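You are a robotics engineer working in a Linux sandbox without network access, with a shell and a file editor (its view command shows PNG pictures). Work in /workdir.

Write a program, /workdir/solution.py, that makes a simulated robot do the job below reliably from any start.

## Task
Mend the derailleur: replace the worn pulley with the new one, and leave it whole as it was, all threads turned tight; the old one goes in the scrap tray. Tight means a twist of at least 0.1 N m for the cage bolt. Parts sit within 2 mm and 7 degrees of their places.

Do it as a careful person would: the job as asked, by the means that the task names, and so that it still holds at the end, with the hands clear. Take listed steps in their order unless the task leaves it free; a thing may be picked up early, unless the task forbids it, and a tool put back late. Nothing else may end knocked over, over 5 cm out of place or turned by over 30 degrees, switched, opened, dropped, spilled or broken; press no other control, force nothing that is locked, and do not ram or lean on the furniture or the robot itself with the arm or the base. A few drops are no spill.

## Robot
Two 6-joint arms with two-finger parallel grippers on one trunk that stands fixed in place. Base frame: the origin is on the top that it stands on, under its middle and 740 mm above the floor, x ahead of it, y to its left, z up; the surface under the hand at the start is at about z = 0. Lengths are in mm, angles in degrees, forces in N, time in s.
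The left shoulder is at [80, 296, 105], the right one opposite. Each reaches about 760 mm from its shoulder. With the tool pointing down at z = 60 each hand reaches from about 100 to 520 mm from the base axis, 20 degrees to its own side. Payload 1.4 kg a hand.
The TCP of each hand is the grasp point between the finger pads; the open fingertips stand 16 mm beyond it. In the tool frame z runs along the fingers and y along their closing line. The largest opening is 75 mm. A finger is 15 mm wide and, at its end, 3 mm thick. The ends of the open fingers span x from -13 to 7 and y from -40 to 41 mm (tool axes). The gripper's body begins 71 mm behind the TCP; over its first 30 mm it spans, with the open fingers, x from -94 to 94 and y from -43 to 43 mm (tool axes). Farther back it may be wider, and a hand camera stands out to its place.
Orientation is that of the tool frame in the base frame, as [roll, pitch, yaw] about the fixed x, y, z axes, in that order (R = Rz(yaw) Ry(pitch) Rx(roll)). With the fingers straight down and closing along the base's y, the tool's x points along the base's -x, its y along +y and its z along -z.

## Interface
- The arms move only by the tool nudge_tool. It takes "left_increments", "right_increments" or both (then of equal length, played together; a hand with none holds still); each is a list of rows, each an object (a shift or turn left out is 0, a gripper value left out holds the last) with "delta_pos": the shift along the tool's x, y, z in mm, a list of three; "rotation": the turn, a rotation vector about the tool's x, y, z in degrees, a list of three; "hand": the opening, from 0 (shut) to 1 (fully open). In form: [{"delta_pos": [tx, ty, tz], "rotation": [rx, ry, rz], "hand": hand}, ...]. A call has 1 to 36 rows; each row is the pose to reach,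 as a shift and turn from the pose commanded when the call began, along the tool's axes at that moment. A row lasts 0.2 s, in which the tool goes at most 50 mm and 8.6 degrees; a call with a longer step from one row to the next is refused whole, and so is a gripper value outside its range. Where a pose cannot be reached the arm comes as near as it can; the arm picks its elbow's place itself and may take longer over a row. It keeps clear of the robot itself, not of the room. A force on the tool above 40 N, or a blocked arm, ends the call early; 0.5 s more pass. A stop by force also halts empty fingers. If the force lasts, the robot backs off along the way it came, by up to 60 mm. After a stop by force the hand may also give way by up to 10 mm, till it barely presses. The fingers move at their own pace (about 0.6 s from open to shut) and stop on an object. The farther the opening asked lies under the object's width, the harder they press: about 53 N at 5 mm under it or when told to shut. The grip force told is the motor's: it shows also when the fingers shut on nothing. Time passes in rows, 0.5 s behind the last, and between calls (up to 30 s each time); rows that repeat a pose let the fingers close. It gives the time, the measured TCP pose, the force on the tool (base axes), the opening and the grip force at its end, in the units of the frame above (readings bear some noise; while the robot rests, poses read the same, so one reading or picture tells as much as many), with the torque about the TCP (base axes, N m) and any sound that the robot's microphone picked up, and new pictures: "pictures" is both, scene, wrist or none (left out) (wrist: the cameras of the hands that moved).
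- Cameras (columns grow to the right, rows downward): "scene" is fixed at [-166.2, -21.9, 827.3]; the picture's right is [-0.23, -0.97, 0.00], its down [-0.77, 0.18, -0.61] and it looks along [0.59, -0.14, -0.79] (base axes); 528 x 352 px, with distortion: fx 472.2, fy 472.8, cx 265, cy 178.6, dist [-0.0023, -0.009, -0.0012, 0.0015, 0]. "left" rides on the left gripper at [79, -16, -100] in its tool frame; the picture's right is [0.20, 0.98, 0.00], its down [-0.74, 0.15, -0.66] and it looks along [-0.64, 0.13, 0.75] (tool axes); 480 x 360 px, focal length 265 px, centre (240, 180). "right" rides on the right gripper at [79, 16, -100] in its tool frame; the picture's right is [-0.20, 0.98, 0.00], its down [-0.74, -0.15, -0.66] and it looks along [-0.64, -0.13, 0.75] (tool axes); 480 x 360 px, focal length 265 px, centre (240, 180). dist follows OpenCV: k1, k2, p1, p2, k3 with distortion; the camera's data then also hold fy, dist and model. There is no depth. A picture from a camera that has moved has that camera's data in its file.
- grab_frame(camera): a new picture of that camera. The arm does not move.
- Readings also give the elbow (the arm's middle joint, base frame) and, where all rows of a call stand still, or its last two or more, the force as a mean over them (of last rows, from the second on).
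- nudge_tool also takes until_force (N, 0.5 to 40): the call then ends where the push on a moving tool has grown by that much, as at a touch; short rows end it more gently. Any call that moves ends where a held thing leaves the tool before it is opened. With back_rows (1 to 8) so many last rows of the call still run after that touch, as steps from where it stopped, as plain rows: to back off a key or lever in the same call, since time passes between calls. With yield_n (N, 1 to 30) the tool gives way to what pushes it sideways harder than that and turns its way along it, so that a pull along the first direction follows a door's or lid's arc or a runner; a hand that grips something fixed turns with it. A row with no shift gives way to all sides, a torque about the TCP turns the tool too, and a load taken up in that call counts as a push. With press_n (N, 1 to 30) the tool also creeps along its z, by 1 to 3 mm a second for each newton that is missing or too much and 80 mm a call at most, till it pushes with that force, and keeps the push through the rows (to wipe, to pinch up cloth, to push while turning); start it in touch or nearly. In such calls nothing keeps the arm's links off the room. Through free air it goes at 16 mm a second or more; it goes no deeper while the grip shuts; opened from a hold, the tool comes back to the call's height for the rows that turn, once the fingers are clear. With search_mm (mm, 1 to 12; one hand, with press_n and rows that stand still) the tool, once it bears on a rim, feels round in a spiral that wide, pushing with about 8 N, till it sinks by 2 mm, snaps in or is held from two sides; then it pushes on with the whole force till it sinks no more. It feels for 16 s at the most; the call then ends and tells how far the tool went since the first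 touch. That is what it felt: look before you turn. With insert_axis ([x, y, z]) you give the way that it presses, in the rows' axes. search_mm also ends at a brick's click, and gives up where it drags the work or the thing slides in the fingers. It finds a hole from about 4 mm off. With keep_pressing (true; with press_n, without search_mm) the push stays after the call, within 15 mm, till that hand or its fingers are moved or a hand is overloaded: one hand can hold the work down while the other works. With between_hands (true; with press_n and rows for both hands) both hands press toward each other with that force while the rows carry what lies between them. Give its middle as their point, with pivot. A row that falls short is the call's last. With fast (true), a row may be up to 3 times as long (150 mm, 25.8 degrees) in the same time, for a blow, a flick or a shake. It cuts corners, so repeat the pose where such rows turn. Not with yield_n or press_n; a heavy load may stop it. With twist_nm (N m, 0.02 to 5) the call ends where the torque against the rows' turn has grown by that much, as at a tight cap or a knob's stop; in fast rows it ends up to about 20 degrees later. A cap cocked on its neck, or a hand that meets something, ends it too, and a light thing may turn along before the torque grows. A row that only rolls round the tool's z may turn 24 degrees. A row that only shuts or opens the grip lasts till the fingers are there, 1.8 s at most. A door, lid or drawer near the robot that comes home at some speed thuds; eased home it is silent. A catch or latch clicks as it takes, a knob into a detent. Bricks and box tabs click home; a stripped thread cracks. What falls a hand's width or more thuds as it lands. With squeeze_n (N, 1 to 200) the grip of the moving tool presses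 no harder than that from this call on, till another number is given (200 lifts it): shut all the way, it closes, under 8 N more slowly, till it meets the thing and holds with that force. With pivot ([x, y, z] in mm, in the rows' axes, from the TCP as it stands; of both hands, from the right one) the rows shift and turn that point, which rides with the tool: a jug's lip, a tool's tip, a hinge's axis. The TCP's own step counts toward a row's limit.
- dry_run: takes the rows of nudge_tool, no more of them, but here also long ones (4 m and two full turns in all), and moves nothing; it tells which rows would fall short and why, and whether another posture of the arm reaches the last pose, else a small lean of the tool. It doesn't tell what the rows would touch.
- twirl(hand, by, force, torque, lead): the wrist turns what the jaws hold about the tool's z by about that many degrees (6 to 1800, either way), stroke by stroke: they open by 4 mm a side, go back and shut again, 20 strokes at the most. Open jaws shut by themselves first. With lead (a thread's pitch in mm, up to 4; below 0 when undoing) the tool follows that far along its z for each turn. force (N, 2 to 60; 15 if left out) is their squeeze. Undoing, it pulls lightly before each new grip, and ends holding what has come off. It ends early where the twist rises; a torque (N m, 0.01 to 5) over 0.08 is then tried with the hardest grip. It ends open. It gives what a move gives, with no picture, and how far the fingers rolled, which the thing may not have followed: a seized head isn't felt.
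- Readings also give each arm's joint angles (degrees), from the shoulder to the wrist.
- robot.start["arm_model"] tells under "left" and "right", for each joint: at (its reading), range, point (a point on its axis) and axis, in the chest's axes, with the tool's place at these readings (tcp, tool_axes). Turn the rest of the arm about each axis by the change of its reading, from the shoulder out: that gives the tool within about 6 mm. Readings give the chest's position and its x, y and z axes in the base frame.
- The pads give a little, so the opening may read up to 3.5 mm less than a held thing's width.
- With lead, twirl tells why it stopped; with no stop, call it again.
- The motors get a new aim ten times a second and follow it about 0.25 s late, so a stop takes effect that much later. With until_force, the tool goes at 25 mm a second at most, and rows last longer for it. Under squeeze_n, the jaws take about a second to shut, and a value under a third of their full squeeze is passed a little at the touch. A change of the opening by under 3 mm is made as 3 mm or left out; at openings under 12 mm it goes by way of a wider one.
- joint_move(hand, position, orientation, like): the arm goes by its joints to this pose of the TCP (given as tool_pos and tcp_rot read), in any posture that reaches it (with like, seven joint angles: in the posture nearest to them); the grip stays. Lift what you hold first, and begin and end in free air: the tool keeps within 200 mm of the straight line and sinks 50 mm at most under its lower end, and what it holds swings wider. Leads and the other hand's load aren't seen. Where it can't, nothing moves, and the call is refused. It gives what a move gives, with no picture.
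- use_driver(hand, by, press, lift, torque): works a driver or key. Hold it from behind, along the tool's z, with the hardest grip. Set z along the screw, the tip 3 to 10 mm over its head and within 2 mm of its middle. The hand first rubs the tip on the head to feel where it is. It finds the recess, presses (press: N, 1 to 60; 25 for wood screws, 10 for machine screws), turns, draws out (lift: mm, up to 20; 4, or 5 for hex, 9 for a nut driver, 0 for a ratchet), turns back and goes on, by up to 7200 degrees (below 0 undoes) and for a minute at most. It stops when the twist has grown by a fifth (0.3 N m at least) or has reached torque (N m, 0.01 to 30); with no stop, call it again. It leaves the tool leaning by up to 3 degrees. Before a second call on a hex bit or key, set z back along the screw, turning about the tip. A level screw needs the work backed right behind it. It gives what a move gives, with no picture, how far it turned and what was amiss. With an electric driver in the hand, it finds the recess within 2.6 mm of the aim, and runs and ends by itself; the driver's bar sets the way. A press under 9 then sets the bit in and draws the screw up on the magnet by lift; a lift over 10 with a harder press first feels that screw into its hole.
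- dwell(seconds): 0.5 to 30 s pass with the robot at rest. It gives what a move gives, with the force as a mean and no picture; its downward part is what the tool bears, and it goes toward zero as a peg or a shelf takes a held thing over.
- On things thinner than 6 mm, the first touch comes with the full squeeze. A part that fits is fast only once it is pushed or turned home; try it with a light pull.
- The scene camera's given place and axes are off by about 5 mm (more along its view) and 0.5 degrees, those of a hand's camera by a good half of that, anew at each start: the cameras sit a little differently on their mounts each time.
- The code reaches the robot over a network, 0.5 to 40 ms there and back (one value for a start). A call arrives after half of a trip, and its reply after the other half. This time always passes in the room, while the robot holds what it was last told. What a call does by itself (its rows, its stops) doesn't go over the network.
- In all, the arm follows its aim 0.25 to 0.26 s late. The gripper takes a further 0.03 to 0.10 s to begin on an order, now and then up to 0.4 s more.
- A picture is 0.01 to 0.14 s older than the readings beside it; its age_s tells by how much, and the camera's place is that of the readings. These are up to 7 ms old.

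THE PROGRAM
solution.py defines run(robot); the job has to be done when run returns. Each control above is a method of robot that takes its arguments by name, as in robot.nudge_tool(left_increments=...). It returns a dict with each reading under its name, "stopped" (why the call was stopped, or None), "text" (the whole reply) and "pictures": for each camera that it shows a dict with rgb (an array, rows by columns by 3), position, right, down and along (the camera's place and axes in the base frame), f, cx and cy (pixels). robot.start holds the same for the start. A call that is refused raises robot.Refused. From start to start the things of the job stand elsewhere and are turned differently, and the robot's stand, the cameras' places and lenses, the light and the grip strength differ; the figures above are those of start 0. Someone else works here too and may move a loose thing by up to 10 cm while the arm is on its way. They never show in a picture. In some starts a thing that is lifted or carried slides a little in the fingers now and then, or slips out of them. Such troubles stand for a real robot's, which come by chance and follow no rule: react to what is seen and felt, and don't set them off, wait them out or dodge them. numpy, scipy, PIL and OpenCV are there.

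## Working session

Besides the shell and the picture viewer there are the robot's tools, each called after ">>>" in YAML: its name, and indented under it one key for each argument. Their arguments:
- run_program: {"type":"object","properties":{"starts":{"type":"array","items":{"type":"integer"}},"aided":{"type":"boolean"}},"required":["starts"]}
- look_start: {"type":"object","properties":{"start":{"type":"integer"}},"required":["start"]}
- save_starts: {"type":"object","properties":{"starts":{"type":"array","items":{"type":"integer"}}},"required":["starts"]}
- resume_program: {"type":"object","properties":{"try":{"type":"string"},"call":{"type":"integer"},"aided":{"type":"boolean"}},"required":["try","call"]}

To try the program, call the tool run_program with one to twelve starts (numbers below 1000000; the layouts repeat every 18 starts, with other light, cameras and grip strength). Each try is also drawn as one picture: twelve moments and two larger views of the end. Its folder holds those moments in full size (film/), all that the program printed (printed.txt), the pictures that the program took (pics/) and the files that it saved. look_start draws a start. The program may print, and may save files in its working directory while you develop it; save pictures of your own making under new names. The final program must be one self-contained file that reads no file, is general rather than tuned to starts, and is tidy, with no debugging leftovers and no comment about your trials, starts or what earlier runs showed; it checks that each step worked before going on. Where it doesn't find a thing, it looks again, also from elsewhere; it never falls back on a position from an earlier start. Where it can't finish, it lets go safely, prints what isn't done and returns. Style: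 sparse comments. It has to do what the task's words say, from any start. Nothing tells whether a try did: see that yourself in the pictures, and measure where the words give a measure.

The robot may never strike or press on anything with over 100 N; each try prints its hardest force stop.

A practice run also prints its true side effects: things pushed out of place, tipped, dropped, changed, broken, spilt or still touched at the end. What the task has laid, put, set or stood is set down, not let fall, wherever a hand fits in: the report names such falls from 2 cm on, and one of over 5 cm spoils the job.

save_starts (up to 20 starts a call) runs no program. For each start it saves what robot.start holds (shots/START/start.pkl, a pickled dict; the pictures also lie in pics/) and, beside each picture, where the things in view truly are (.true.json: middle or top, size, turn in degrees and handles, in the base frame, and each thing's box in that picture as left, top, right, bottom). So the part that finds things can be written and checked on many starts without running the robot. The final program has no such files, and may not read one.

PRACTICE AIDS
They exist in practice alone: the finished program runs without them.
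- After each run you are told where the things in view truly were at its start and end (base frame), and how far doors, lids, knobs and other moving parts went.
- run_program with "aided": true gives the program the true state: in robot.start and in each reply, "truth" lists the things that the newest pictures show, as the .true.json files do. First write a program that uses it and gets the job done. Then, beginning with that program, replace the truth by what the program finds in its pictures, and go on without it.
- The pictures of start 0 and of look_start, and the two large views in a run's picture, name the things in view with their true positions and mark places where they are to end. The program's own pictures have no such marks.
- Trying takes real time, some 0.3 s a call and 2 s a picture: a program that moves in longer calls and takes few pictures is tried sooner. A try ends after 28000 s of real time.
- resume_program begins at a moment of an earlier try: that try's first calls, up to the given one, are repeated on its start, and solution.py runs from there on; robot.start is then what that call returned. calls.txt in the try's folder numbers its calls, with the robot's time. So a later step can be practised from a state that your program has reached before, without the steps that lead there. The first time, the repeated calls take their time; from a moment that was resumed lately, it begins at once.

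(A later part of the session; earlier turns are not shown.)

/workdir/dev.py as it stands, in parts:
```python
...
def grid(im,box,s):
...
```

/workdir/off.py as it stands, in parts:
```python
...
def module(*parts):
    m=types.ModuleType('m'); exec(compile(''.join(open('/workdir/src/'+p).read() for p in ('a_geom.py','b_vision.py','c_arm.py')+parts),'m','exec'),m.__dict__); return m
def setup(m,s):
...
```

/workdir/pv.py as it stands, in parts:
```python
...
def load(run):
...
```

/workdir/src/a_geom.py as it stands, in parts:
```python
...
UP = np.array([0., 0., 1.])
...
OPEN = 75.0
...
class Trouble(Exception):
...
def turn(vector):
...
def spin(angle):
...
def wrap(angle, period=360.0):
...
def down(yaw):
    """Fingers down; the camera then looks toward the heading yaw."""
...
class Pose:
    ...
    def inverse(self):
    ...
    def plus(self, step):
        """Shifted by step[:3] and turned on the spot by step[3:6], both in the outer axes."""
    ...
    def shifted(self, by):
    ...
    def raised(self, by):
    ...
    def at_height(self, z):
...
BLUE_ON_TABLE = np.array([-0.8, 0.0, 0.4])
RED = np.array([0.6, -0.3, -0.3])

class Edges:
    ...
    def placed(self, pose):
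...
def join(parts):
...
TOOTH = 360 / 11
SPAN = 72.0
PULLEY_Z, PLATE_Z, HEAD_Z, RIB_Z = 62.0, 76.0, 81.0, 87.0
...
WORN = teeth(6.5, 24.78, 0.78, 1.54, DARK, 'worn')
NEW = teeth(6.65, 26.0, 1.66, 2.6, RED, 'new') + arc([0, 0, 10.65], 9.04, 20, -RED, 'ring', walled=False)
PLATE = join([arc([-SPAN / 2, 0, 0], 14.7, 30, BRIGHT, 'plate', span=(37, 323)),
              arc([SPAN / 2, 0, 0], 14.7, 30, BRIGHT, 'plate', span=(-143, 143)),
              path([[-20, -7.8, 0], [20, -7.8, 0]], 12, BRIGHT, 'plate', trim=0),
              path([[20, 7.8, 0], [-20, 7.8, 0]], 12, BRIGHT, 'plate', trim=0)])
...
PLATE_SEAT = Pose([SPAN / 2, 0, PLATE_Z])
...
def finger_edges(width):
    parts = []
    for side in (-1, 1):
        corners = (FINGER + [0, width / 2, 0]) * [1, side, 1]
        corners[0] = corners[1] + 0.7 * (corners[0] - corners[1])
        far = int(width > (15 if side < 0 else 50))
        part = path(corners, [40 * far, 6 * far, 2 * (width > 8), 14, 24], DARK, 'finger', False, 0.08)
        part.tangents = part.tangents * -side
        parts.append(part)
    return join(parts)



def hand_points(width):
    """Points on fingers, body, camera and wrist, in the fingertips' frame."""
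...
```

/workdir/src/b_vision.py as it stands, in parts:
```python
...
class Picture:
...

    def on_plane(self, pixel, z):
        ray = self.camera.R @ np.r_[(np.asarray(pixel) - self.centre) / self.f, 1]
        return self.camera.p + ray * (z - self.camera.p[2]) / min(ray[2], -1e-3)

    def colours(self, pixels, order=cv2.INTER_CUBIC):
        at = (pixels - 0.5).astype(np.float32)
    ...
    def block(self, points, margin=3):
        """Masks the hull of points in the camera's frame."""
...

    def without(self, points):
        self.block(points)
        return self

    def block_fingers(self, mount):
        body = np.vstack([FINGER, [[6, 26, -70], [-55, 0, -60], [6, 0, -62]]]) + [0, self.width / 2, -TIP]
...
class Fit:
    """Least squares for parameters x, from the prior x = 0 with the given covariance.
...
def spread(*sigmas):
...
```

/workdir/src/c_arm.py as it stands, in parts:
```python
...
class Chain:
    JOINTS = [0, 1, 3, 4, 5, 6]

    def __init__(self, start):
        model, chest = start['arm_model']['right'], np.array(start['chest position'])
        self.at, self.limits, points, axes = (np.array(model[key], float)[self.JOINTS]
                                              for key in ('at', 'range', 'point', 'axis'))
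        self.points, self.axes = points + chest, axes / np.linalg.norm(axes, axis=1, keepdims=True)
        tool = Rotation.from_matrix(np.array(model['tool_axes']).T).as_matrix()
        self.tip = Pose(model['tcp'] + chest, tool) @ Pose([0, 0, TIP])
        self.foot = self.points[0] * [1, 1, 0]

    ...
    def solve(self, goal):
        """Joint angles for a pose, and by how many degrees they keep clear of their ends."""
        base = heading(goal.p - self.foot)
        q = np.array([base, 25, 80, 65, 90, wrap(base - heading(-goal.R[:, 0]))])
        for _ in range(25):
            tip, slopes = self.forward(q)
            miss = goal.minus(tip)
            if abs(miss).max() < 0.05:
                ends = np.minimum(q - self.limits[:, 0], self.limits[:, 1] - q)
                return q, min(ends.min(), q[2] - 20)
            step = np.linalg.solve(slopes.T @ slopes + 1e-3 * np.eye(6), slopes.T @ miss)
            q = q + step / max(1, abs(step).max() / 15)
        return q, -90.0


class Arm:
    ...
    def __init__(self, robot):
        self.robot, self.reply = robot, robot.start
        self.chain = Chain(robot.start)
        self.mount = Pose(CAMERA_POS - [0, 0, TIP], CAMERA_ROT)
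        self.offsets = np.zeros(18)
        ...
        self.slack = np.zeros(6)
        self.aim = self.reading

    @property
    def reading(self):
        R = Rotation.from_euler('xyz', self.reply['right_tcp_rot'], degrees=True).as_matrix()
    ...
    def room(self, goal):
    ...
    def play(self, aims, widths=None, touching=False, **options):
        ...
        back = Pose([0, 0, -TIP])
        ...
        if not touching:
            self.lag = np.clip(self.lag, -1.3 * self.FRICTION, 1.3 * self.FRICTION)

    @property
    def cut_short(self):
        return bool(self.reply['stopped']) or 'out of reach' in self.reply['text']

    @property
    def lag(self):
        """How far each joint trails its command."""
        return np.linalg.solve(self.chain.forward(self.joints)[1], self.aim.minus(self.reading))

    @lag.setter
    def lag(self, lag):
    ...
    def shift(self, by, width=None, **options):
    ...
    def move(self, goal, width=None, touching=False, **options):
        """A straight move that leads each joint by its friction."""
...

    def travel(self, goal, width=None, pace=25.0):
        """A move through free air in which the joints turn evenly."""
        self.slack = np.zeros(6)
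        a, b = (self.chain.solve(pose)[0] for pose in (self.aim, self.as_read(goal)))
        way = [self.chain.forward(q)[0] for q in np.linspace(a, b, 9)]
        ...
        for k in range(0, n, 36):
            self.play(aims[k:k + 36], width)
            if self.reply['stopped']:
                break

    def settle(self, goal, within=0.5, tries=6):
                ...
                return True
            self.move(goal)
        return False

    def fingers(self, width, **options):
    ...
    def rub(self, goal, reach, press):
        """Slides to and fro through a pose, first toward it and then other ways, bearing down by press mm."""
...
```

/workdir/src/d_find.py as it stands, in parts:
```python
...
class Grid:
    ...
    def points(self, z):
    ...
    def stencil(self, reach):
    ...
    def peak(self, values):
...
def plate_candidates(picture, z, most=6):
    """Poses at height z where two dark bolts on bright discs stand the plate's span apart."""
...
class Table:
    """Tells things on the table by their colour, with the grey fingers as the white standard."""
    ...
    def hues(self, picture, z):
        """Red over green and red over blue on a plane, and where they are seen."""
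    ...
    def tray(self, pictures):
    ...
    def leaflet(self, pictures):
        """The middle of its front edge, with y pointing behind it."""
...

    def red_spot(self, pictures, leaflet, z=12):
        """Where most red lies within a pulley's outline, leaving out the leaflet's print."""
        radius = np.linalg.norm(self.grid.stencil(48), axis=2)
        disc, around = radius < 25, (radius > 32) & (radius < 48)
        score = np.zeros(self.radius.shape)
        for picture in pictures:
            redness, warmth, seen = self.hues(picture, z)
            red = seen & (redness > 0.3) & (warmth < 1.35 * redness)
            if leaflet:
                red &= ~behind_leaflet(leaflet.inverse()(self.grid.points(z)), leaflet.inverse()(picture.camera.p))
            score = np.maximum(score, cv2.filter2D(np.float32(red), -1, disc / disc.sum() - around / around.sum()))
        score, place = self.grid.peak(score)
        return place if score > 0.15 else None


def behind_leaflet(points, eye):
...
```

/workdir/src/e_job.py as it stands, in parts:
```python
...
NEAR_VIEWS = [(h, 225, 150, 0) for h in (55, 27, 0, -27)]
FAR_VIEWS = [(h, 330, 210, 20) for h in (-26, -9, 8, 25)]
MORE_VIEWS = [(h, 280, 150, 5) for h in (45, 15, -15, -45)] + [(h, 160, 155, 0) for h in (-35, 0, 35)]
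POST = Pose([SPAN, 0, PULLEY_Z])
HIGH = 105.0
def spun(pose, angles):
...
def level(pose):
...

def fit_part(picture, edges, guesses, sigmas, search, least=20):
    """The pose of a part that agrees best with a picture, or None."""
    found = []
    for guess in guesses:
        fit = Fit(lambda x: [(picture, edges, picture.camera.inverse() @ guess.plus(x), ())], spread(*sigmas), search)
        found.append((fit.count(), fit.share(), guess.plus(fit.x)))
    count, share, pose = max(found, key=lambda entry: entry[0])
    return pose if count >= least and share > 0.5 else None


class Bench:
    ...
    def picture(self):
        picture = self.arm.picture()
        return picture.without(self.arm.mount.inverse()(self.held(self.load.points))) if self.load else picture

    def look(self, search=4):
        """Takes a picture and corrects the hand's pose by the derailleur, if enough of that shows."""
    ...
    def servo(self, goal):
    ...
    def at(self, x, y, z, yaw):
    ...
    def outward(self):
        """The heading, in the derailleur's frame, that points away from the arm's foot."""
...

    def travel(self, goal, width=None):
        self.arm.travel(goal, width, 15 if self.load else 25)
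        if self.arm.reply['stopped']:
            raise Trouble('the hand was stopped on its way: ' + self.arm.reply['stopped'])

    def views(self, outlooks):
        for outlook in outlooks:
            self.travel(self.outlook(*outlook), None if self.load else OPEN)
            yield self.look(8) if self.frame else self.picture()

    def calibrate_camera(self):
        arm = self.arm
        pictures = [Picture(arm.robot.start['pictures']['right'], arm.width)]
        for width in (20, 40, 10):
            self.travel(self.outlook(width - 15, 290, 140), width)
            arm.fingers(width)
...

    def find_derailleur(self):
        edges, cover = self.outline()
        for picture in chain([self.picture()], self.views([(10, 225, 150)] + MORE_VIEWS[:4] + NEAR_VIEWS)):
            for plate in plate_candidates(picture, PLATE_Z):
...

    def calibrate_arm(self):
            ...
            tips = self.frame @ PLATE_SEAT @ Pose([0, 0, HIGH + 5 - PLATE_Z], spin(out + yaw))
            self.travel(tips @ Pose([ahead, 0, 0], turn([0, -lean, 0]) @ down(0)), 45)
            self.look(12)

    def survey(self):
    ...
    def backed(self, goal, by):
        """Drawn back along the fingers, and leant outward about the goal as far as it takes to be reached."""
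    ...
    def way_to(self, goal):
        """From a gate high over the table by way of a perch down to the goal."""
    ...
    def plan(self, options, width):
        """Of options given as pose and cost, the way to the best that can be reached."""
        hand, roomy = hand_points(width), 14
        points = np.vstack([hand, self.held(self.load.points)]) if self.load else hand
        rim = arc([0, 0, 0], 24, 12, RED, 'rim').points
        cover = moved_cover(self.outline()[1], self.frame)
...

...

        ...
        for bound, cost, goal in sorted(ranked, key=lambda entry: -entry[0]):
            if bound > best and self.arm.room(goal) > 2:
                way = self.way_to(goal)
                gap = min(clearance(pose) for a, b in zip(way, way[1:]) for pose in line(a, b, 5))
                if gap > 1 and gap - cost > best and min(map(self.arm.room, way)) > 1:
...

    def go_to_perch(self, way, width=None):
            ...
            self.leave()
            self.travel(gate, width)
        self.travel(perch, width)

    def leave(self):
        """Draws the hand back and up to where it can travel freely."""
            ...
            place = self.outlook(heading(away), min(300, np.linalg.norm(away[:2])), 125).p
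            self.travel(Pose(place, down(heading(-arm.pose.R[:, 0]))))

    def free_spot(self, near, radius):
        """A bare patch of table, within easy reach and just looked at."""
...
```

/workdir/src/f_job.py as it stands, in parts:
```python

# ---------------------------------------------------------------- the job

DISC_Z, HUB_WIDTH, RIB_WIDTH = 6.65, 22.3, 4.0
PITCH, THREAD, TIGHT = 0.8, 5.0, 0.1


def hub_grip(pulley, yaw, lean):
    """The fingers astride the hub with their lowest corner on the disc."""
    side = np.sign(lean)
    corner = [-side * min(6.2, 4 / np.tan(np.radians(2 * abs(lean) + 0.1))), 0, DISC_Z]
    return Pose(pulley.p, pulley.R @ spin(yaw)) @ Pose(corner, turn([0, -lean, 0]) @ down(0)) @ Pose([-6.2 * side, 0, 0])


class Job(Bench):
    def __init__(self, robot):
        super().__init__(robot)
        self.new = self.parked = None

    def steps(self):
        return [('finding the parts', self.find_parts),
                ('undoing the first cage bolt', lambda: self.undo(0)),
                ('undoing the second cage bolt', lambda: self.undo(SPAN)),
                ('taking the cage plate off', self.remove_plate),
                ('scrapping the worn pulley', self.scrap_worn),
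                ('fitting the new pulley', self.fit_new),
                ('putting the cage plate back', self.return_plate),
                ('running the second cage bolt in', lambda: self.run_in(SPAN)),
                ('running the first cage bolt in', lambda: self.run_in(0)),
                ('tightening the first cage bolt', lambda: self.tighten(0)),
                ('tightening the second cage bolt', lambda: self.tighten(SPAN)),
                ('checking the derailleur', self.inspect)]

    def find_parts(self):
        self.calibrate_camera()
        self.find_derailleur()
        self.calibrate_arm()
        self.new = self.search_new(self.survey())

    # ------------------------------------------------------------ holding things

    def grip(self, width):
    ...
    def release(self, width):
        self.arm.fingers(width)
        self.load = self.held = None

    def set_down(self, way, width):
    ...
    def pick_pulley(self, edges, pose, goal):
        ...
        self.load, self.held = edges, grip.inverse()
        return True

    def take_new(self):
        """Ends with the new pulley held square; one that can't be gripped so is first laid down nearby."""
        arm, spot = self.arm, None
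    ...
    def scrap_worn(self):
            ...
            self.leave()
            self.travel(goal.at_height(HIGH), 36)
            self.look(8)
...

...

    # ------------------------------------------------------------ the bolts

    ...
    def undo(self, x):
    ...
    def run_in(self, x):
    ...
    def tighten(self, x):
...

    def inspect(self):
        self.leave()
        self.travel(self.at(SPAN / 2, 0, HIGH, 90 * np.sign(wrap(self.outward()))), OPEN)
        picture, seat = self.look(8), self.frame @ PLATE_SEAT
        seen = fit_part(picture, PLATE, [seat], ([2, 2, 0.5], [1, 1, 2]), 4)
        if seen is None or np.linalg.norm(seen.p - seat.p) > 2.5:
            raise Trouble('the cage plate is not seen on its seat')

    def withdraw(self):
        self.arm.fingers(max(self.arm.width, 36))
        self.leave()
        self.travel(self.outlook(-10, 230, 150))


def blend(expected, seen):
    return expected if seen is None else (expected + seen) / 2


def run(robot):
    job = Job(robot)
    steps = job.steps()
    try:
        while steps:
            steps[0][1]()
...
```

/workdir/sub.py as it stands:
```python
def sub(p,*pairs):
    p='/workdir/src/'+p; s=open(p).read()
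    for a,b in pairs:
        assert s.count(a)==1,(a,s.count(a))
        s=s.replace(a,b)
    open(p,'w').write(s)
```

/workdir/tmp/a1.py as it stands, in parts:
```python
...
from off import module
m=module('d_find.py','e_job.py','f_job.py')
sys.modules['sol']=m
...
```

View /workdir/tmp/m.png

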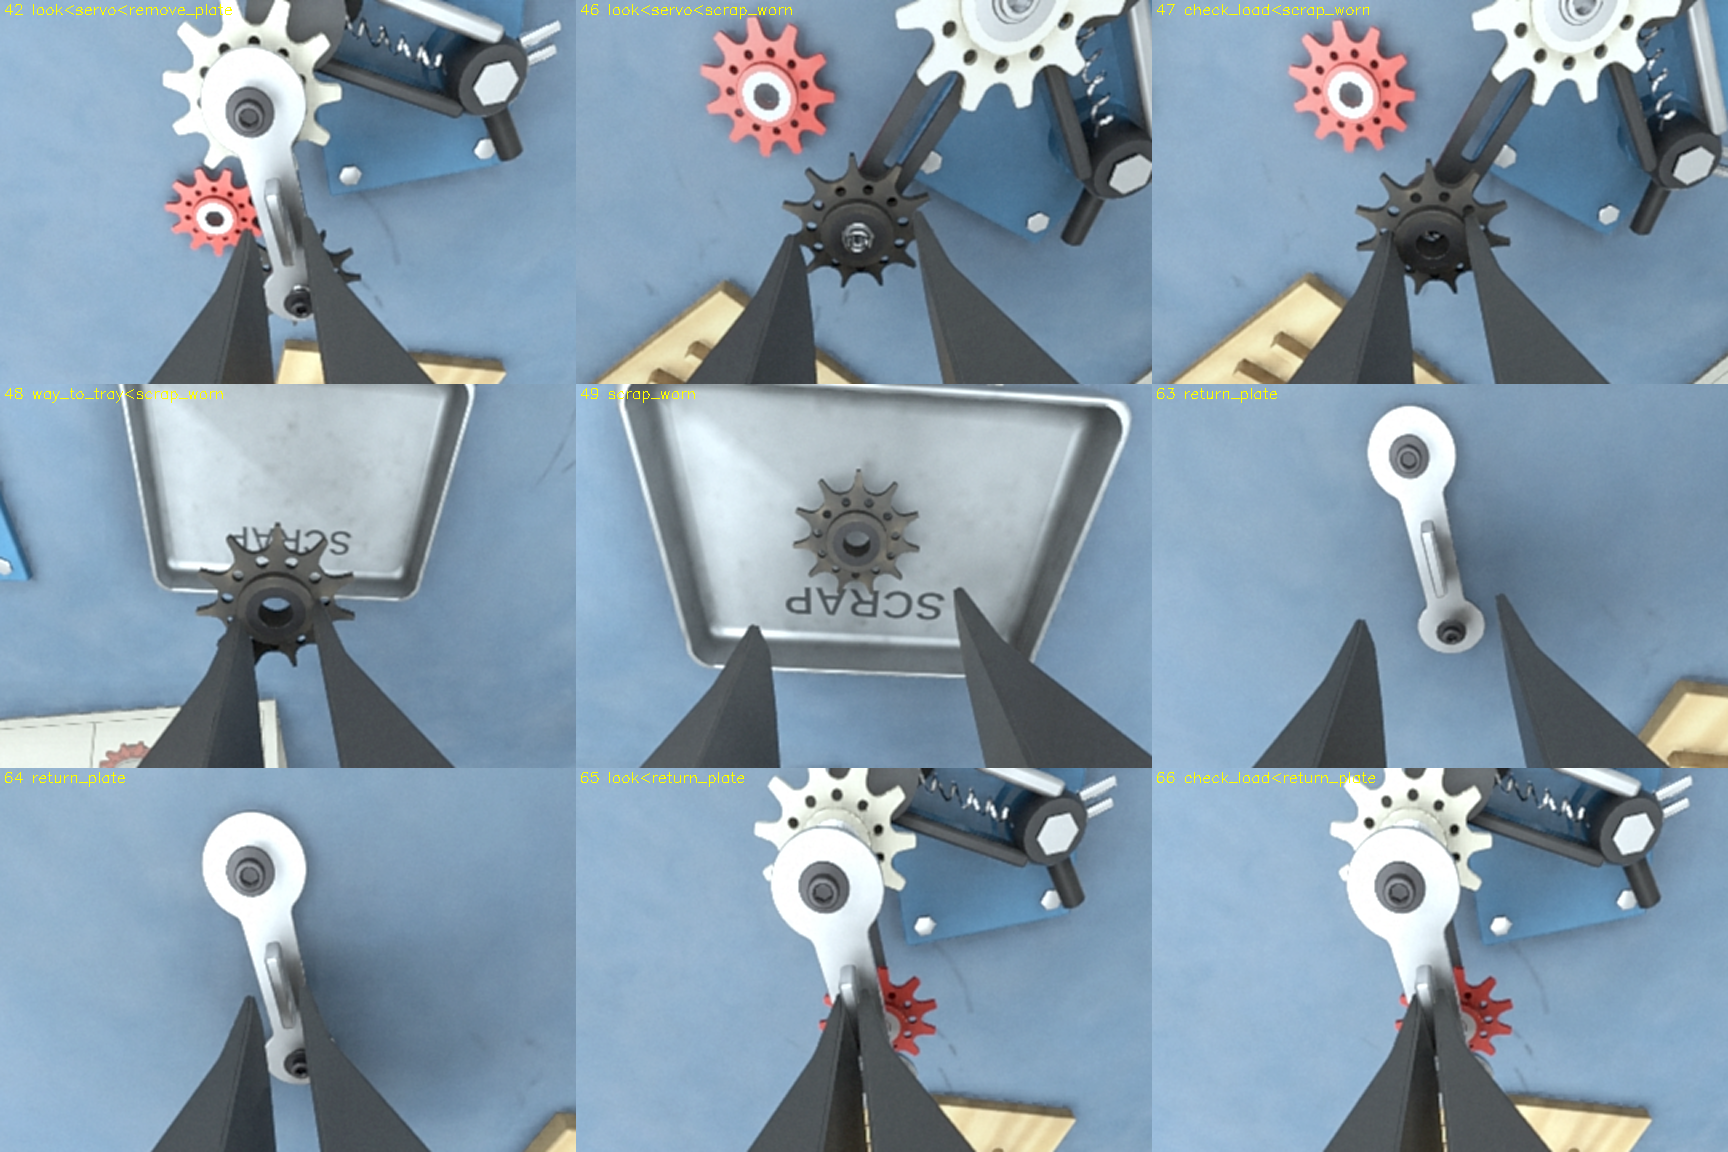

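```bash
cd /workdir; mkdir -p old; cp src/[a-f]_*.py src/z_dev.py old/; python3 - <<'E'
from sub import sub
sub('a_geom.py',("RED = np.array([0.6, -0.3, -0.3])","RED = np.array([0.65, -0.7, 0.0])"),
("    return join(parts)\n\n\n\ndef hand_points","    return join(parts)\n\n\ndef hand_points"))
sub('c_arm.py',
("return q, min(ends.min(), q[2] - 20)","return q, min(ends.min(), q[2] - self.STRETCHED)"),
("    JOINTS = [0, 1, 3, 4, 5, 6]\n","    JOINTS = [0, 1, 3, 4, 5, 6]\n    STRETCHED = 36.0\n"),
("        self.aim = self.reading\n\n","        self.aim = self.reading\n        self.load = self.held = None\n\n"),
("""            self.lag = np.clip(self.lag, -1.3 * self.FRICTION, 1.3 * self.FRICTION)

""","""            self.lag = np.clip(self.lag, -1.3 * self.FRICTION, 1.3 * self.FRICTION)
        if self.load and self.width < 0.6 * self.load.width:
            raise Trouble(f'the {self.unload().name} slipped out of the fingers')
        if self.reply['stopped'] and not touching:
            raise Trouble('the hand met something on its way')

    def unload(self):
        part, self.load = self.load, None
        part.pose = self.pose @ self.held
        return part

"""),
("""            self.play(aims[k:k + 36], width)
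            if self.reply['stopped']:
                break
""","""            self.play(aims[k:k + 36], width)
"""),
("""    def travel(self, goal, width=None, pace=25.0):
        \"\"\"A move through free air in which the joints turn evenly.\"\"\"
        self.slack = np.zeros(6)
""","""    def travel(self, goal, width=None):
        \"\"\"A move through free air in which the joints turn evenly.\"\"\"
        self.slack = np.zeros(6)
        pace, width = (15, None) if self.load else (25, width)
"""),
("""                return True
            self.move(goal)
        return False
""","""                return
            self.move(goal)
"""))
sub('d_find.py',
("""    def red_spot(self, pictures, leaflet, z=12):
        \"\"\"Where most red lies within a pulley's outline, leaving out the leaflet's print.\"\"\"
        radius = np.linalg.norm(self.grid.stencil(48), axis=2)
        disc, around = radius < 25, (radius > 32) & (radius < 48)
        score = np.zeros(self.radius.shape)
        for picture in pictures:
            redness, warmth, seen = self.hues(picture, z)
            red = seen & (redness > 0.3) & (warmth < 1.35 * redness)
            if leaflet:
                red &= ~behind_leaflet(leaflet.inverse()(self.grid.points(z)), leaflet.inverse()(picture.camera.p))
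            score = np.maximum(score, cv2.filter2D(np.float32(red), -1, disc / disc.sum() - around / around.sum()))
        score, place = self.grid.peak(score)
        return place if score > 0.15 else None
""","""    def red(self, picture, z):
        redness, warmth, seen = self.hues(picture, z)
        return seen & (redness > 0.3) & (warmth < 1.35 * redness)

    def dark(self, picture, z):
        colours, seen = self.grid.view(picture, z)
        light = colours.max(2)
        return seen & (light < 0.7 * np.median(light[seen]))

    def spots(self, pictures, colour, leaflet, z, most):
        \"\"\"Where most of a colour lies within a pulley's outline, leaving out the leaflet's print.\"\"\"
        radius = np.linalg.norm(self.grid.stencil(48), axis=2)
        disc, around = radius < 23, (radius > 32) & (radius < 48)
        score = np.zeros(self.radius.shape, np.float32)
        for picture in pictures:
            found = colour(self, picture, z)
            if leaflet:
                found &= ~behind_leaflet(leaflet.inverse()(self.grid.points(z)), leaflet.inverse()(picture.camera.p))
            score = np.maximum(score, cv2.filter2D(np.float32(found), -1, disc / disc.sum() - around / around.sum()))
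        peaks = (score == cv2.dilate(score, np.ones((9, 9)))) & (score > 0.15)
        return [Pose([*place, z]) for place in self.grid.xy[peaks][np.argsort(-score[peaks])[:most]]]
"""))
sub('e_job.py',
("""POST = Pose(""","""ALL_VIEWS = NEAR_VIEWS + FAR_VIEWS + MORE_VIEWS
POST = Pose("""),
("""def fit_part(picture, edges, guesses, sigmas, search, least=20):
    \"\"\"The pose of a part that agrees best with a picture, or None.\"\"\"
    found = []
    for guess in guesses:
        fit = Fit(lambda x: [(picture, edges, picture.camera.inverse() @ guess.plus(x), ())], spread(*sigmas), search)
        found.append((fit.count(), fit.share(), guess.plus(fit.x)))
    count, share, pose = max(found, key=lambda entry: entry[0])
    return pose if count >= least and share > 0.5 else None
""","""def fit_part(picture, edges, guesses, sigmas, search, least=20, share=0.6, camera=None):
    \"\"\"The pose of a part that agrees best with a picture, or None.\"\"\"
    view, best = (camera or picture.camera).inverse(), None
    for guess in guesses:
        fit = Fit(lambda x: [(picture, edges, view @ guess.plus(x), ())], spread(*sigmas), search)
        if fit.count() >= least and fit.share() > share:
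            least, best = fit.count() + 1, guess.plus(fit.x)
    return best
"""),
("        self.load = self.held = None\n",""),
("""        picture = self.arm.picture()
        return picture.without(self.arm.mount.inverse()(self.held(self.load.points))) if self.load else picture
""","""        \"\"\"Takes a picture; a load is measured anew in it, as it may have slid, and then masked.\"\"\"
        arm, picture = self.arm, self.arm.picture()
        if arm.load:
            edges, play = arm.load.edges, np.array(arm.load.play)
            slid = [Pose(R=turn([0, angle, 0])) @ spin_ for angle in (0, -12, 12) for spin_ in spun(arm.held, arm.load.turns)]
            arm.held = (fit_part(picture, edges, [arm.held], play, 2, 15, 0.75, arm.mount)
                        or fit_part(picture, edges, slid, 3 * play, 10, 15, 0.55, arm.mount) or arm.held)
            picture.block(arm.mount.inverse()(arm.held(edges.points)))
        return picture
"""),
("""    def travel(self, goal, width=None):
        self.arm.travel(goal, width, 15 if self.load else 25)
        if self.arm.reply['stopped']:
            raise Trouble('the hand was stopped on its way: ' + self.arm.reply['stopped'])

    def views(self, outlooks):
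        for outlook in outlooks:
            self.travel(self.outlook(*outlook), None if self.load else OPEN)
            yield self.look(8) if self.frame else self.picture()
""","""    def views(self, outlooks):
        for outlook in outlooks:
            self.arm.travel(self.outlook(*outlook), OPEN)
            yield self.look(8) if self.frame else self.picture()

    def views_around(self, pose):
        \"\"\"Pictures of the whole table, the nearest to a pose first.\"\"\"
        self.leave()
        return self.views(sorted(ALL_VIEWS, key=lambda view: np.linalg.norm(self.outlook(*view)([-40, 0, view[2]]) - pose.p)))
"""),
("self.travel(self.outlook(width - 15, 290, 140), width)","arm.travel(self.outlook(width - 15, 290, 140), width)"),
("""        for picture in chain([self.picture()], self.views([(10, 225, 150)] + MORE_VIEWS[:4] + NEAR_VIEWS)):""",
"""        outlooks = [(h, r, 140) for r in (225, 305, 265) for h in (10, -10, 30)] + ALL_VIEWS
        for picture in chain([self.picture()], self.views(outlooks)):"""),
("self.travel(tips @ Pose(","self.arm.travel(tips @ Pose("),
("""        points = np.vstack([hand, self.held(self.load.points)]) if self.load else hand
""","""        points = np.vstack([hand, self.arm.held(self.arm.load.edges.points)]) if self.arm.load else hand
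"""),
("""            if bound > best and self.arm.room(goal) > 2:
                way = self.way_to(goal)
""","""            if bound > best and self.arm.room(goal) > 2:
                way, cost = self.way_to(goal), cost + max(0, 10 - self.arm.room(goal)) / 2
"""),
("""            self.travel(gate, width)
        self.travel(perch, width)
""","""            self.arm.travel(gate, width)
        self.arm.travel(perch, width)
"""),
("            self.travel(Pose(place,","            arm.travel(Pose(place,"))
sub('b_vision.py',("""    def without(self, points):
        self.block(points)
        return self

""",""),("""    def on_plane(self, pixel, z):
        ray = self.camera.R @ np.r_[(np.asarray(pixel) - self.centre) / self.f, 1]
        return self.camera.p + ray * (z - self.camera.p[2]) / min(ray[2], -1e-3)

""",""))
s=open('src/f_job.py').read()
bolts=s[s.index('    # ------------------------------------------------------------ the bolts'):s.index('    def inspect(self):')]
head='''

# ---------------------------------------------------------------- the job

DISC_Z = 6.65
PITCH, THREAD, TIGHT = 0.8, 5.0, 0.1
TRIES = 7


def hub_grip(pulley, yaw, lean):
    """The fingers astride the hub with their lowest corner on the disc."""
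    side = np.sign(lean)
    corner = [-side * min(6.2, 4 / np.tan(np.radians(2 * abs(lean) + 0.1))), 0, DISC_Z]
    return pulley @ Pose(R=spin(yaw)) @ Pose(corner, turn([0, -lean, 0]) @ down(0)) @ Pose([-6.2 * side, 0, 0])


class Pulley:
    width, opening, radius, foot = 21.8, 36, 35, 0.0
    play, turns = [1, 0.5, 1, 1.5, 2, 3], (0, -TOOTH / 3, TOOTH / 3)

    def __init__(self, name, edges, colour):
        self.name, self.edges, self.colour, self.pose = name, edges, colour, None

    def grips(self):
        return [(hub_grip(self.pose, yaw, lean), 5 * (lean != 0) + abs(lean) / 4)
                for yaw in range(0, 360, 10) for lean in (0, 8, 15, 20, 25, 30, 35, 39, 42, 45, -15, -30)]

    def find(self, picture, table, leaflet):
        tilts = [np.zeros(3)] + [spin(way) @ [25, 0, 0] for way in range(0, 360, 60)]
        for z in (12, PULLEY_Z + 10):
            for spot in table.spots([picture], self.colour, leaflet, z, 3):
                guesses = [spot @ Pose(R=turn(tilt) @ spin(k * TOOTH / 4)) @ Pose([0, 0, -DISC_Z]) for tilt in tilts for k in range(4)]
                pose = fit_part(picture, self.edges, guesses, ([6, 6, 8], [10, 10, 5]), 8, share=0.7)
                if pose:
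                    return pose


class Plate:
    name, edges, pose = 'cage plate', PLATE, None
    width, opening, radius, foot = 4.0, 14, 52, 3.0
    play, turns = [1, 0.4, 0.7, 0.7, 1.5, 0.5], (0,)

    def grips(self):
        return [(end @ Pose(R=down(0)), 0) for end in spun(self.pose, (0, 180))]

    def find(self, picture, table, leaflet):
        guesses = [self.pose] + [guess for z in (8, PLATE_Z) for guess in plate_candidates(picture, z)]
        return fit_part(picture, PLATE, guesses, ([4, 4, 6], [4, 4, 3]), 10, 35)


class Job(Bench):
    def __init__(self, robot):
        super().__init__(robot)
        self.new, self.worn = Pulley('new pulley', NEW, Table.red), Pulley('worn pulley', WORN, Table.dark)
        self.plate = Plate()
        self.heights = {0: 0.0, SPAN: 0.0}

    def steps(self):
        return [('finding the parts', self.find_parts),
                ('undoing the first cage bolt', lambda: self.undo(0)),
                ('undoing the second cage bolt', lambda: self.undo(SPAN)),
                ('taking the cage plate off', self.remove_plate),
                ('scrapping the worn pulley', self.scrap_worn),
                ('fitting the new pulley', self.fit_new),
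                ('putting the cage plate back', self.return_plate),
                ('running the second cage bolt in', lambda: self.run_in(SPAN)),
                ('running the first cage bolt in', lambda: self.run_in(0)),
                ('tightening the first cage bolt', lambda: self.tighten(0)),
                ('tightening the second cage bolt', lambda: self.tighten(SPAN)),
                ('checking the derailleur', self.inspect)]

    def attempt(self, step):
        """Runs a step till it works; each step takes things up as it finds them."""
        for k in range(TRIES):
            try:
                if k:
                    self.get_clear()
                step()
                return True
            except (Trouble, self.arm.robot.Refused) as trouble:
                print(f'Setback: {trouble}.')
        return False

    def get_clear(self):
        if not self.arm.load:
            self.arm.fingers(max(self.arm.width, 21))
        self.leave()

    def withdraw(self):
        if self.arm.load:
            self.lay_aside()
        self.leave()
        self.arm.travel(self.outlook(-10, 230, 150), 40)

    def find_parts(self):
        self.calibrate_camera()
        self.find_derailleur()
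        self.calibrate_arm()
        pictures = self.survey()
        more = self.views(MORE_VIEWS)
        while not (spots := self.table.spots(pictures, Table.red, self.leaflet, 12, 1)):
            pictures = [next(more, None)]
            if pictures == [None]:
                raise Trouble("the new pulley wasn't found")
        self.new.pose = spots[0].raised(-DISC_Z)

    # ------------------------------------------------------------ picking up and laying down

    def sight(self, part, picture):
        pose = part.find(picture, self.table, self.leaflet)
        if pose:
            part.pose = level(pose) if pose.tilt < 5 else pose
        return bool(pose)

    def search(self, part):
        pictures = []
        for picture in self.views_around(part.pose):
            if self.sight(part, picture):
                return
            pictures.append(picture)
        spots = self.table.spots(pictures, Table.red, self.leaflet, 12, 1) if part is self.new else []
        if not spots:
            raise Trouble(f"the {part.name} wasn't found")
        part.pose = spots[0].raised(-DISC_Z)

    def approach(self, part):
        """Measures from close by how a part lies, and gives the way to the best grip on it."""
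        for _ in range(2):
            way = self.plan(part.grips(), part.opening)
            if way:
                self.go_to_perch(way, 60)
                if self.sight(part, self.picture()) and (way := self.plan(part.grips(), part.opening)):
                    return way
            self.search(part)
        raise Trouble(f"the hand can't get at the {part.name}")

    def take(self, part):
        """Closes in on a part, following it in pictures, and lifts it."""
        arm, way = self.arm, self.approach(part)
        grip = part.pose.inverse() @ way[-1]
        self.go_to_perch(way, 60)
        for back, sigma in ((45, 4), (12, 2), (5, 1)):
            goal = part.pose @ grip
            if arm.room(goal) < -4:
                raise Trouble(f'the {part.name} lies farther out than it seemed')
            stage = self.backed(goal, back) if back > 20 else goal.shifted(part.pose.R[:, 2] * back)
            arm.move(stage, 60 if back > 20 else part.opening, pace=15)
            arm.settle(stage, 0.8 if back > 20 else 0.5, 3)
            seen = fit_part(self.picture(), part.edges, [part.pose], ([sigma] * 3, [sigma, sigma, 3]), 3 * sigma)
            if seen is None:
                raise Trouble(f"the {part.name} isn't where it was")
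            part.pose = seen
        self.grip_and_lift(part, part.pose @ grip)
        self.leave()

    def grip_and_lift(self, part, goal):
        """The tips feel for the part's face before they shut."""
        arm, normal = self.arm, part.pose.R[:, 2]
        arm.settle(goal.shifted(3 * normal), 0.6, 3)
        arm.move(goal.shifted(-4 * normal), pace=2, touching=True)
        arm.shift(2.5 * normal, touching=True)
        arm.fingers(0, squeeze_n=40)
        if abs(arm.width - part.width) > 0.9 + 0.08 * part.width:
            arm.fingers(part.opening)
            raise Trouble(f"the {part.name} wasn't gripped well")
        arm.load, arm.held = part, goal.inverse() @ part.pose
        arm.shift(22 * normal, pace=2, touching=True)
        self.picture()

    def release(self):
        self.arm.fingers(self.arm.unload().opening)

    def way_down(self, spot):
        arm = self.arm
        places = spun(Pose(spot.raised(arm.load.foot).p, level(arm.pose @ arm.held).R), range(0, 360, 15))
        way = self.plan([(place @ arm.held.inverse(), abs(wrap(15 * k)) / 90) for k, place in enumerate(places)], arm.load.opening)
        if way is None:
            raise Trouble(f'there is no room to lay the {arm.load.name} down')
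        return way

    def set_down(self, way):
        arm, place = self.arm, way[-1] @ self.arm.held
        self.go_to_perch(way)
        arm.move(way[2], pace=12)
        self.picture()
        goal = max(way[-1], place @ arm.held.inverse(), key=lambda pose: arm.room(pose) > 0 and pose is not way[-1])
        arm.move(goal.raised(10), pace=8)
        arm.move(goal.raised(-5), pace=2, touching=True)
        self.release()
        arm.shift(UP * 16, pace=4)

    def lay_aside(self, spot=None):
        part = self.arm.load
        self.set_down(self.way_down(spot or self.free_spot(self.frame(POST.p), part.radius)))
        part.pose = level(part.pose)

    def put_on(self, seat, start, probe, caught):
        """Lowers the load from start mm over its seat; where it is caught on a rim, it is rubbed about."""
        arm = self.arm

        def over(height):
            return (seat() @ arm.held.inverse()).raised(height)

        arm.travel(over(0).at_height(HIGH))
        self.look(8)
        for height in (start + 2, start):
            self.servo(over(height))
        arm.settle(over(start), 0.4)
        for height in probe:
            arm.move(over(height), pace=1.5, touching=height == probe[-1])
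            if height != probe[-1]:
                arm.settle(over(height), 0.4)
        for reach in (2.5, 3.5, 5):
            height = arm.pose.p[2] - over(0).p[2]
            if height < caught:
                break
            arm.rub(over(height), reach, 3)
        arm.move(over(-3), pace=1.5, touching=True)
        if arm.pose.p[2] - over(0).p[2] > 1.5:
            arm.move(over(start + 6), pace=2, touching=True)
            raise Trouble(f"the {arm.load.name} didn't go home")
        self.release()
        arm.shift(UP * 22, pace=5)

    # ------------------------------------------------------------ the pulleys

    def scrap_worn(self):
        arm, worn = self.arm, self.worn
        if self.on_post:
            self.pull_worn()
        elif not arm.load:
            self.search(worn)
            if self.in_tray(worn.pose):
                return
            self.take(worn)
        way = self.way_to_tray()
        self.set_down(way)
        arm.move(way[2], 60)
        if not (self.sight(worn, self.picture()) and self.in_tray(worn.pose)):
            raise Trouble('the worn pulley is not seen in the tray')

    def pull_worn(self):
        self.worn.pose = self.frame @ POST @ Pose(R=spin(180))
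        goal = hub_grip(self.worn.pose, self.outward() - 200, 0)
        self.leave()
        self.arm.travel(goal.at_height(HIGH), self.worn.opening)
        self.look(8)
        for height in (14, 5):
            self.servo(goal.raised(height))
        self.on_post = None
        self.grip_and_lift(self.worn, goal)

    def in_tray(self, pose):
        return self.tray and (abs(self.tray.inverse()(pose.p)) < [62, 42, 14]).all()

    def way_to_tray(self):
        more = self.views_around(self.tray or self.frame)
        for _ in range(len(ALL_VIEWS)):
            if self.tray is None:
                self.leave()
                self.tray = self.table.tray([next(more)])
                continue
            way = self.way_down(self.tray.raised(4))
            self.go_to_perch(way)
            before, self.tray = self.tray, self.table.tray([self.picture()])
            if self.tray and np.linalg.norm(self.tray.p - before.p) < 12:
                return way
        raise Trouble("the scrap tray wasn't found")

    def fit_new(self):
        """A pulley that can't be gripped square where it lies is first laid down nearby."""
        arm, new, post = self.arm, self.new, self.frame(POST.p)
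        self.on_post = None
        if not arm.load:
            self.take(new)
        if arm.held.tilt > 7:
            self.lay_aside()
            self.take(new)
        if arm.held.tilt > 7:
            raise Trouble('the new pulley sits askew in the fingers')
        arm.travel(self.at(SPAN, 0, HIGH, self.outward()))
        self.put_on(lambda: Pose(post, level(arm.pose @ arm.held).R), 17, [8], 9)
        self.on_post = NEW[:0]
        arm.fingers(60)
        seen = fit_part(self.look(), NEW, [Pose(post, level(new.pose).R)], ([2] * 3, [3, 3, 6]), 4)
        if seen is None or np.linalg.norm(seen.p - post) > 2.5:
            raise Trouble('the new pulley is not seen home on its post')
        self.on_post = NEW[NEW.name == 'new'].placed(Pose(POST.p, level(self.frame.inverse() @ seen).R))

    # ------------------------------------------------------------ the plate

    def remove_plate(self):
        arm, plate, seat = self.arm, self.plate, self.frame @ PLATE_SEAT
        if plate.pose and not arm.load:
            self.search(plate)
            self.plate_on = np.linalg.norm(plate.pose.p - seat.p) < 4
            for x in (0, SPAN) * int(self.plate_on):
                self.undo(x)
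        spot = self.free_spot(seat.p, plate.radius)
        if self.plate_on:
            self.lift_plate()
        elif not arm.load:
            self.take(plate)
        self.lay_aside(spot)
        self.bare &= np.linalg.norm(self.table.grid.xy - plate.pose.p[:2], axis=2) > plate.radius

    def lift_plate(self):
        arm, plate = self.arm, self.plate
        plate.pose = self.frame @ PLATE_SEAT
        goal = max((grip for grip, _ in plate.grips()), key=arm.room)
        arm.travel(goal.at_height(HIGH), plate.opening)
        self.look(8)
        self.servo(goal.raised(13))
        self.plate_on = False
        self.grip_and_lift(plate, goal)
        if arm.pose.p[2] < goal.p[2] + 6:
            arm.move(goal, pace=2, touching=True)
            self.release()
            raise Trouble('the cage plate is still held by a bolt')

    def return_plate(self):
        arm = self.arm
        self.plate_on = False
        if not arm.load:
            self.take(self.plate)
        seat = max(spun(self.frame @ PLATE_SEAT, (0, 180)), key=lambda pose: arm.room(pose @ arm.held.inverse()))
        self.put_on(lambda: seat, 11, [4.5, -3], 1)
        self.plate_on = True
        self.inspect()

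'''
tail='''    def inspect(self):
        self.leave()
        self.arm.travel(self.at(SPAN / 2, 0, HIGH, 90 * np.sign(wrap(self.outward()))), OPEN)
        picture, seat = self.look(8), self.frame @ PLATE_SEAT
        seen = fit_part(picture, PLATE, [seat], ([2, 2, 0.5], [1, 1, 2]), 4, share=0.5)
        if seen is None or np.linalg.norm(seen.p - seat.p) > 2.5:
            raise Trouble('the cage plate is not seen on its seat')


def blend(expected, seen):
    return expected if seen is None else (expected + seen) / 2


def run(robot):
    job = Job(robot)
    steps = job.steps()
    while steps and job.attempt(steps[0][1]):
        steps.pop(0)
    if steps:
        print('Not done: ' + ', '.join(name for name, _ in steps) + '.')
        job.attempt(job.get_clear)
    job.attempt(job.withdraw)
'''
open('src/f_job.py','w').write(head+bolts.replace('self.travel(','self.arm.travel(')+tail)
E
grep -n "rib\|remove_plate" runs/028_start1/trace.txt | sed -n 1,40p | cut -c1-170; sed -n '/===== 6 /,/===== 7 /p' runs/028_start1/trace.txt | grep -v picture | cut -c1-170 | tail -42
```

```text
352:252 320s travel<travel<remove_plate 6 [ 35.3  -2.4 107.7   0.1  -0.2  -0. ] F [1.0, 1.5, 0.1] Mz 0.03 w 35.5  
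353:253 picture 41 picture<look<remove_plate
355:254 320s go<move<servo<remove_plate 1 [34.6 -0.  89.  -0.1  0.2 -0.1] F [-0.7, -0.7, -0.1] Mz -0.02 w 15.4  
356:255 321s go<move<settle<servo<remove_plate 1 [36.   1.2 90.   0.2  0.1  0.2] F [0.3, 0.2, 0.9] Mz 0.02 w 15.4  
357:256 322s go<move<settle<servo<remove_plate 1 [36.2 -0.  89.5  0.1  0.1 -0.3] F [0.1, -0.3, 0.2] Mz 0.01 w 15.4  
358:257 picture 42 picture<look<servo<remove_plate
360:258 323s go<move<remove_plate 4 [36.5 -0.7 77.9  0.   0.  -0.2] F [0.0, 0.4, -0.1] Mz -0.02 w 15.4  
361:259 324s go<move<settle<remove_plate 1 [36.2 -0.3 78.   0.   0.   0.2] F [-1.5, 0.4, -0.6] Mz -0.01 w 15.4  
362:260 325s fingers<grip<remove_plate 3 [36.8 -0.3 77.9 -0.  -0.3  0.1] F [-0.8, 0.8, 0.4] Mz 0.01 w 3.8  
363:261 328s go<shift<remove_plate 11 [36.   0.1 95.9 -0.2 -0.1  0.1] F [0.0, 0.0, -0.6] Mz -0.04 w 3.8  
364:262 picture 43 check_load<remove_plate
369:263 329s go<move<leave<remove_plate 2 [ 37.    0.5 109.9  -0.2  -0.3   0.1] F [-3.2, -0.1, -1.2] Mz -0.02 w 3.8  
371:264 332s travel<travel<go_to_perch<set_down<remove_plate 11 [  82.6 -135.9  124.7   -0.4   -0.1   -0.4] F [1.1, -0.3, -0.2] Mz -0.02 w 3.8  
372:265 332s travel<travel<go_to_perch<set_down<remove_plate 1 [  81.9 -135.8  120.4    0.7   -0.7   -0. ] F [0.3, -0.2, -0.6] Mz -0.04 w 3.8  
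373:266 334s go<move<set_down<remove_plate 7 [  82.2 -135.7   50.5    0.7   -0.9   -0.1] F [0.6, -1.6, -0.5] Mz 0.02 w 3.8  
374:267 336s go<move<set_down<remove_plate 5 [  82.6 -134.9   15.3    0.4   -0.4   -0.1] F [0.2, 0.1, 0.9] Mz -0.03 w 3.8  
375:268 338s go<move<set_down<remove_plate 8 [  83.4 -135.     4.2    0.5   -0.6   -0.2] F [1.2, -1.1, 5.1] Mz -0.02 w 3.8  
376:269 340s fingers<release<set_down<remove_plate 3 [  84.2 -134.9    3.2    0.7   -0.9   -0.2] F [0.3, -0.1, 3.1] Mz -0.02 w 13.8  
377:270 341s go<shift<set_down<remove_plate 4 [  82.4 -135.2   10.1    0.4   -0.3   -0.1] F [0.6, 0.9, -0.3] Mz 0.04 w 14.1  
374 464s fingers<grip<return_plate 3 [  81.5 -134.2    5.5   -0.2    0.5   -0.2] F [0.4, -0.5, -0.3] Mz 0.02 w 3.8  
375 467s go<shift<return_plate 11 [  80.5 -134.1   24.1   -0.2    0.5   -0.2] F [0.1, 0.2, -0.4] Mz 0.01 w 3.8  
376 468s go<move<leave<return_plate 4 [  81.7 -134.3   69.8   -0.    -0.     0.2] F [-0.1, -0.5, -1.6] Mz 0.04 w 3.8  
377 470s go<move<leave<return_plate 4 [  82.4 -134.4  109.7   -0.2    0.3   -0.3] F [-0.2, 0.0, 0.2] Mz 0.01 w 3.8  
378 473s travel<travel<return_plate 11 [ 35.5  -0.8 107.3  -0.1   0.2  -0.3] F [-1.6, -0.5, -0.6] Mz -0.01 w 3.8  
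      truth cage plate [ 36.1  -0.7 109. ] -45.0 1
      truth cage bolt [ -0.7  -0.7 103. ] -24.0 1
      truth cage bolt [ 71.4  -0.7 104. ] -25.0 1
      look n 36 0.67 corr [ 0.7 -1.   0.1  0.  -0.1 -0.1] at [ 36.7  -0.9 107.4  -0.    0.2  -0.4]
      fit_part n 23 0.96 plate [ 37.   -0.8 105.3] axis [-0.  -0.3] yaw -0.2
381 473s go<move<servo<return_plate 1 [37.  -0.2 90.8 -0.2  0.2 -0.1] F [-0.4, 0.6, -0.2] Mz -0.04 w 3.8  
382 474s go<move<settle<servo<return_plate 1 [36.  -0.  91.1 -0.2  0.2 -0.1] F [0.2, -0.5, -0.3] Mz 0.03 w 3.8  
      truth cage plate [36.8 -0.  93. ] -45.0 0
      truth cage bolt [-0.7 -0.7 87. ] -23.0 0
      truth cage bolt [71.4 -0.7 88. ] -25.0 0
      look n 40 0.69 corr [ 0.5 -1.   0.1  0.1  0.1 -0.1] at [37.1 -0.4 91.2 -0.2  0.3 -0.2]
384 475s go<move<servo<return_plate 1 [35.3  0.4 87.  -0.4  0.  -0.1] F [1.7, -0.7, -1.0] Mz 0.01 w 3.8  
385 476s go<move<settle<servo<return_plate 1 [35.8 -0.  88.4 -0.3  0.2 -0.2] F [-0.8, 0.6, -1.0] Mz -0.01 w 3.8  
386 476s go<move<settle<servo<return_plate 1 [35.9  0.  88.4 -0.3  0.1 -0.2] F [-0.1, 0.4, -0.6] Mz 0.02 w 3.8  
387 477s go<move<settle<servo<return_plate 1 [35.7 -0.  88.9 -0.3  0.1 -0.2] F [0.5, -0.3, -0.9] Mz -0.01 w 3.8  
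      truth cage plate [34.6  0.7 90. ] -45.0 1
      truth cage bolt [-2.8  0.  84. ] -23.0 1
      truth cage bolt [70.   0.7 85. ] -25.0 1
      look n 43 0.72 corr [ 0.3  0.1  0.  -0.   0.   0. ] at [34.7  0.6 88.8 -0.4 -0.  -0.1]
389 478s go<move<settle<return_plate 1 [35.3  0.2 90.3 -0.3  0.4 -0.1] F [0.3, 0.0, -0.9] Mz -0.01 w 3.8  
390 478s go<move<settle<return_plate 1 [35.7 -0.2 89.1 -0.3  0.4 -0.4] F [0.5, 0.7, -0.9] Mz 0.01 w 3.8  
391 480s go<move<return_plate 5 [36.4 -0.  83.5 -0.1 -0.1 -0.4] F [-0.3, 0.0, -1.0] Mz 0.01 w 3.8  
392 481s go<move<settle<slide_home<return_plate 1 [34.8 -0.  81.7 -0.4  0.4  0. ] F [0.3, -0.1, -0.2] Mz 0.01 w 3.8  
393 482s go<move<settle<slide_home<return_plate 1 [36.4 -0.6 82.2 -0.5  0.1 -0.7] F [2.7, 0.3, 0.8] Mz -0.03 w 3.8  
394 482s go<move<settle<slide_home<return_plate 1 [35.5 -0.4 82.1 -0.4 -0.  -0.2] F [0.3, -0.4, 0.3] Mz 0.0 w 3.8  
395 483s go<move<settle<slide_home<return_plate 1 [35.8 -0.4 82.4 -0.4 -0.  -0.3] F [-0.4, -0.4, -1.3] Mz 0.01 w 3.8  
396 485s go<move<slide_home<return_plate 7 [35.5  0.2 78.8  0.1 -0.   0.1] F [1.0, -0.2, 5.0] Mz -0.01 w 3.8  
397 486s go<move<slide_home<return_plate 1 [35.5  0.3 78.8  0.1  0.1 -0.3] F [1.4, -1.1, 2.4] Mz -0.01 w 3.8  
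398 487s fingers<release<return_plate 3 [34.8 -0.4 76.1 -0.3  0.4 -0.3] F [0.0, -0.1, 2.6] Mz 0.04 w 13.8  
399 488s go<shift<return_plate 5 [34.6 -0.4 93.3 -0.6  0.6 -0.5] F [0.2, 0.3, -0.1] Mz 0.01 w 14.1  
400 491s travel<travel<return_plate 13 [ 35.3  -1.1 105.1   0.    0.   89.8] F [-1.2, -1.0, 0.3] Mz -0.07 w 59.8  
      truth cage plate [34.6  0.7 80. ] -45.0 0
      truth cage bolt [-0.7  0.7 79. ] -24.0 0
      truth cage bolt [71.4  0.7 82. ] -26.0 11
      look n 75 0.73 corr [-0.3 -1.2  0.6  0.  -0.  -0.3] at [ 36.   -2.1 105.7   0.    0.   89.5]
      fit_part n 27 0.63 plate [35.4 -0.3 77.2] axis [0.3 0.3] yaw -0.5
===== 7 running the second cage bolt in after call 401 338
```

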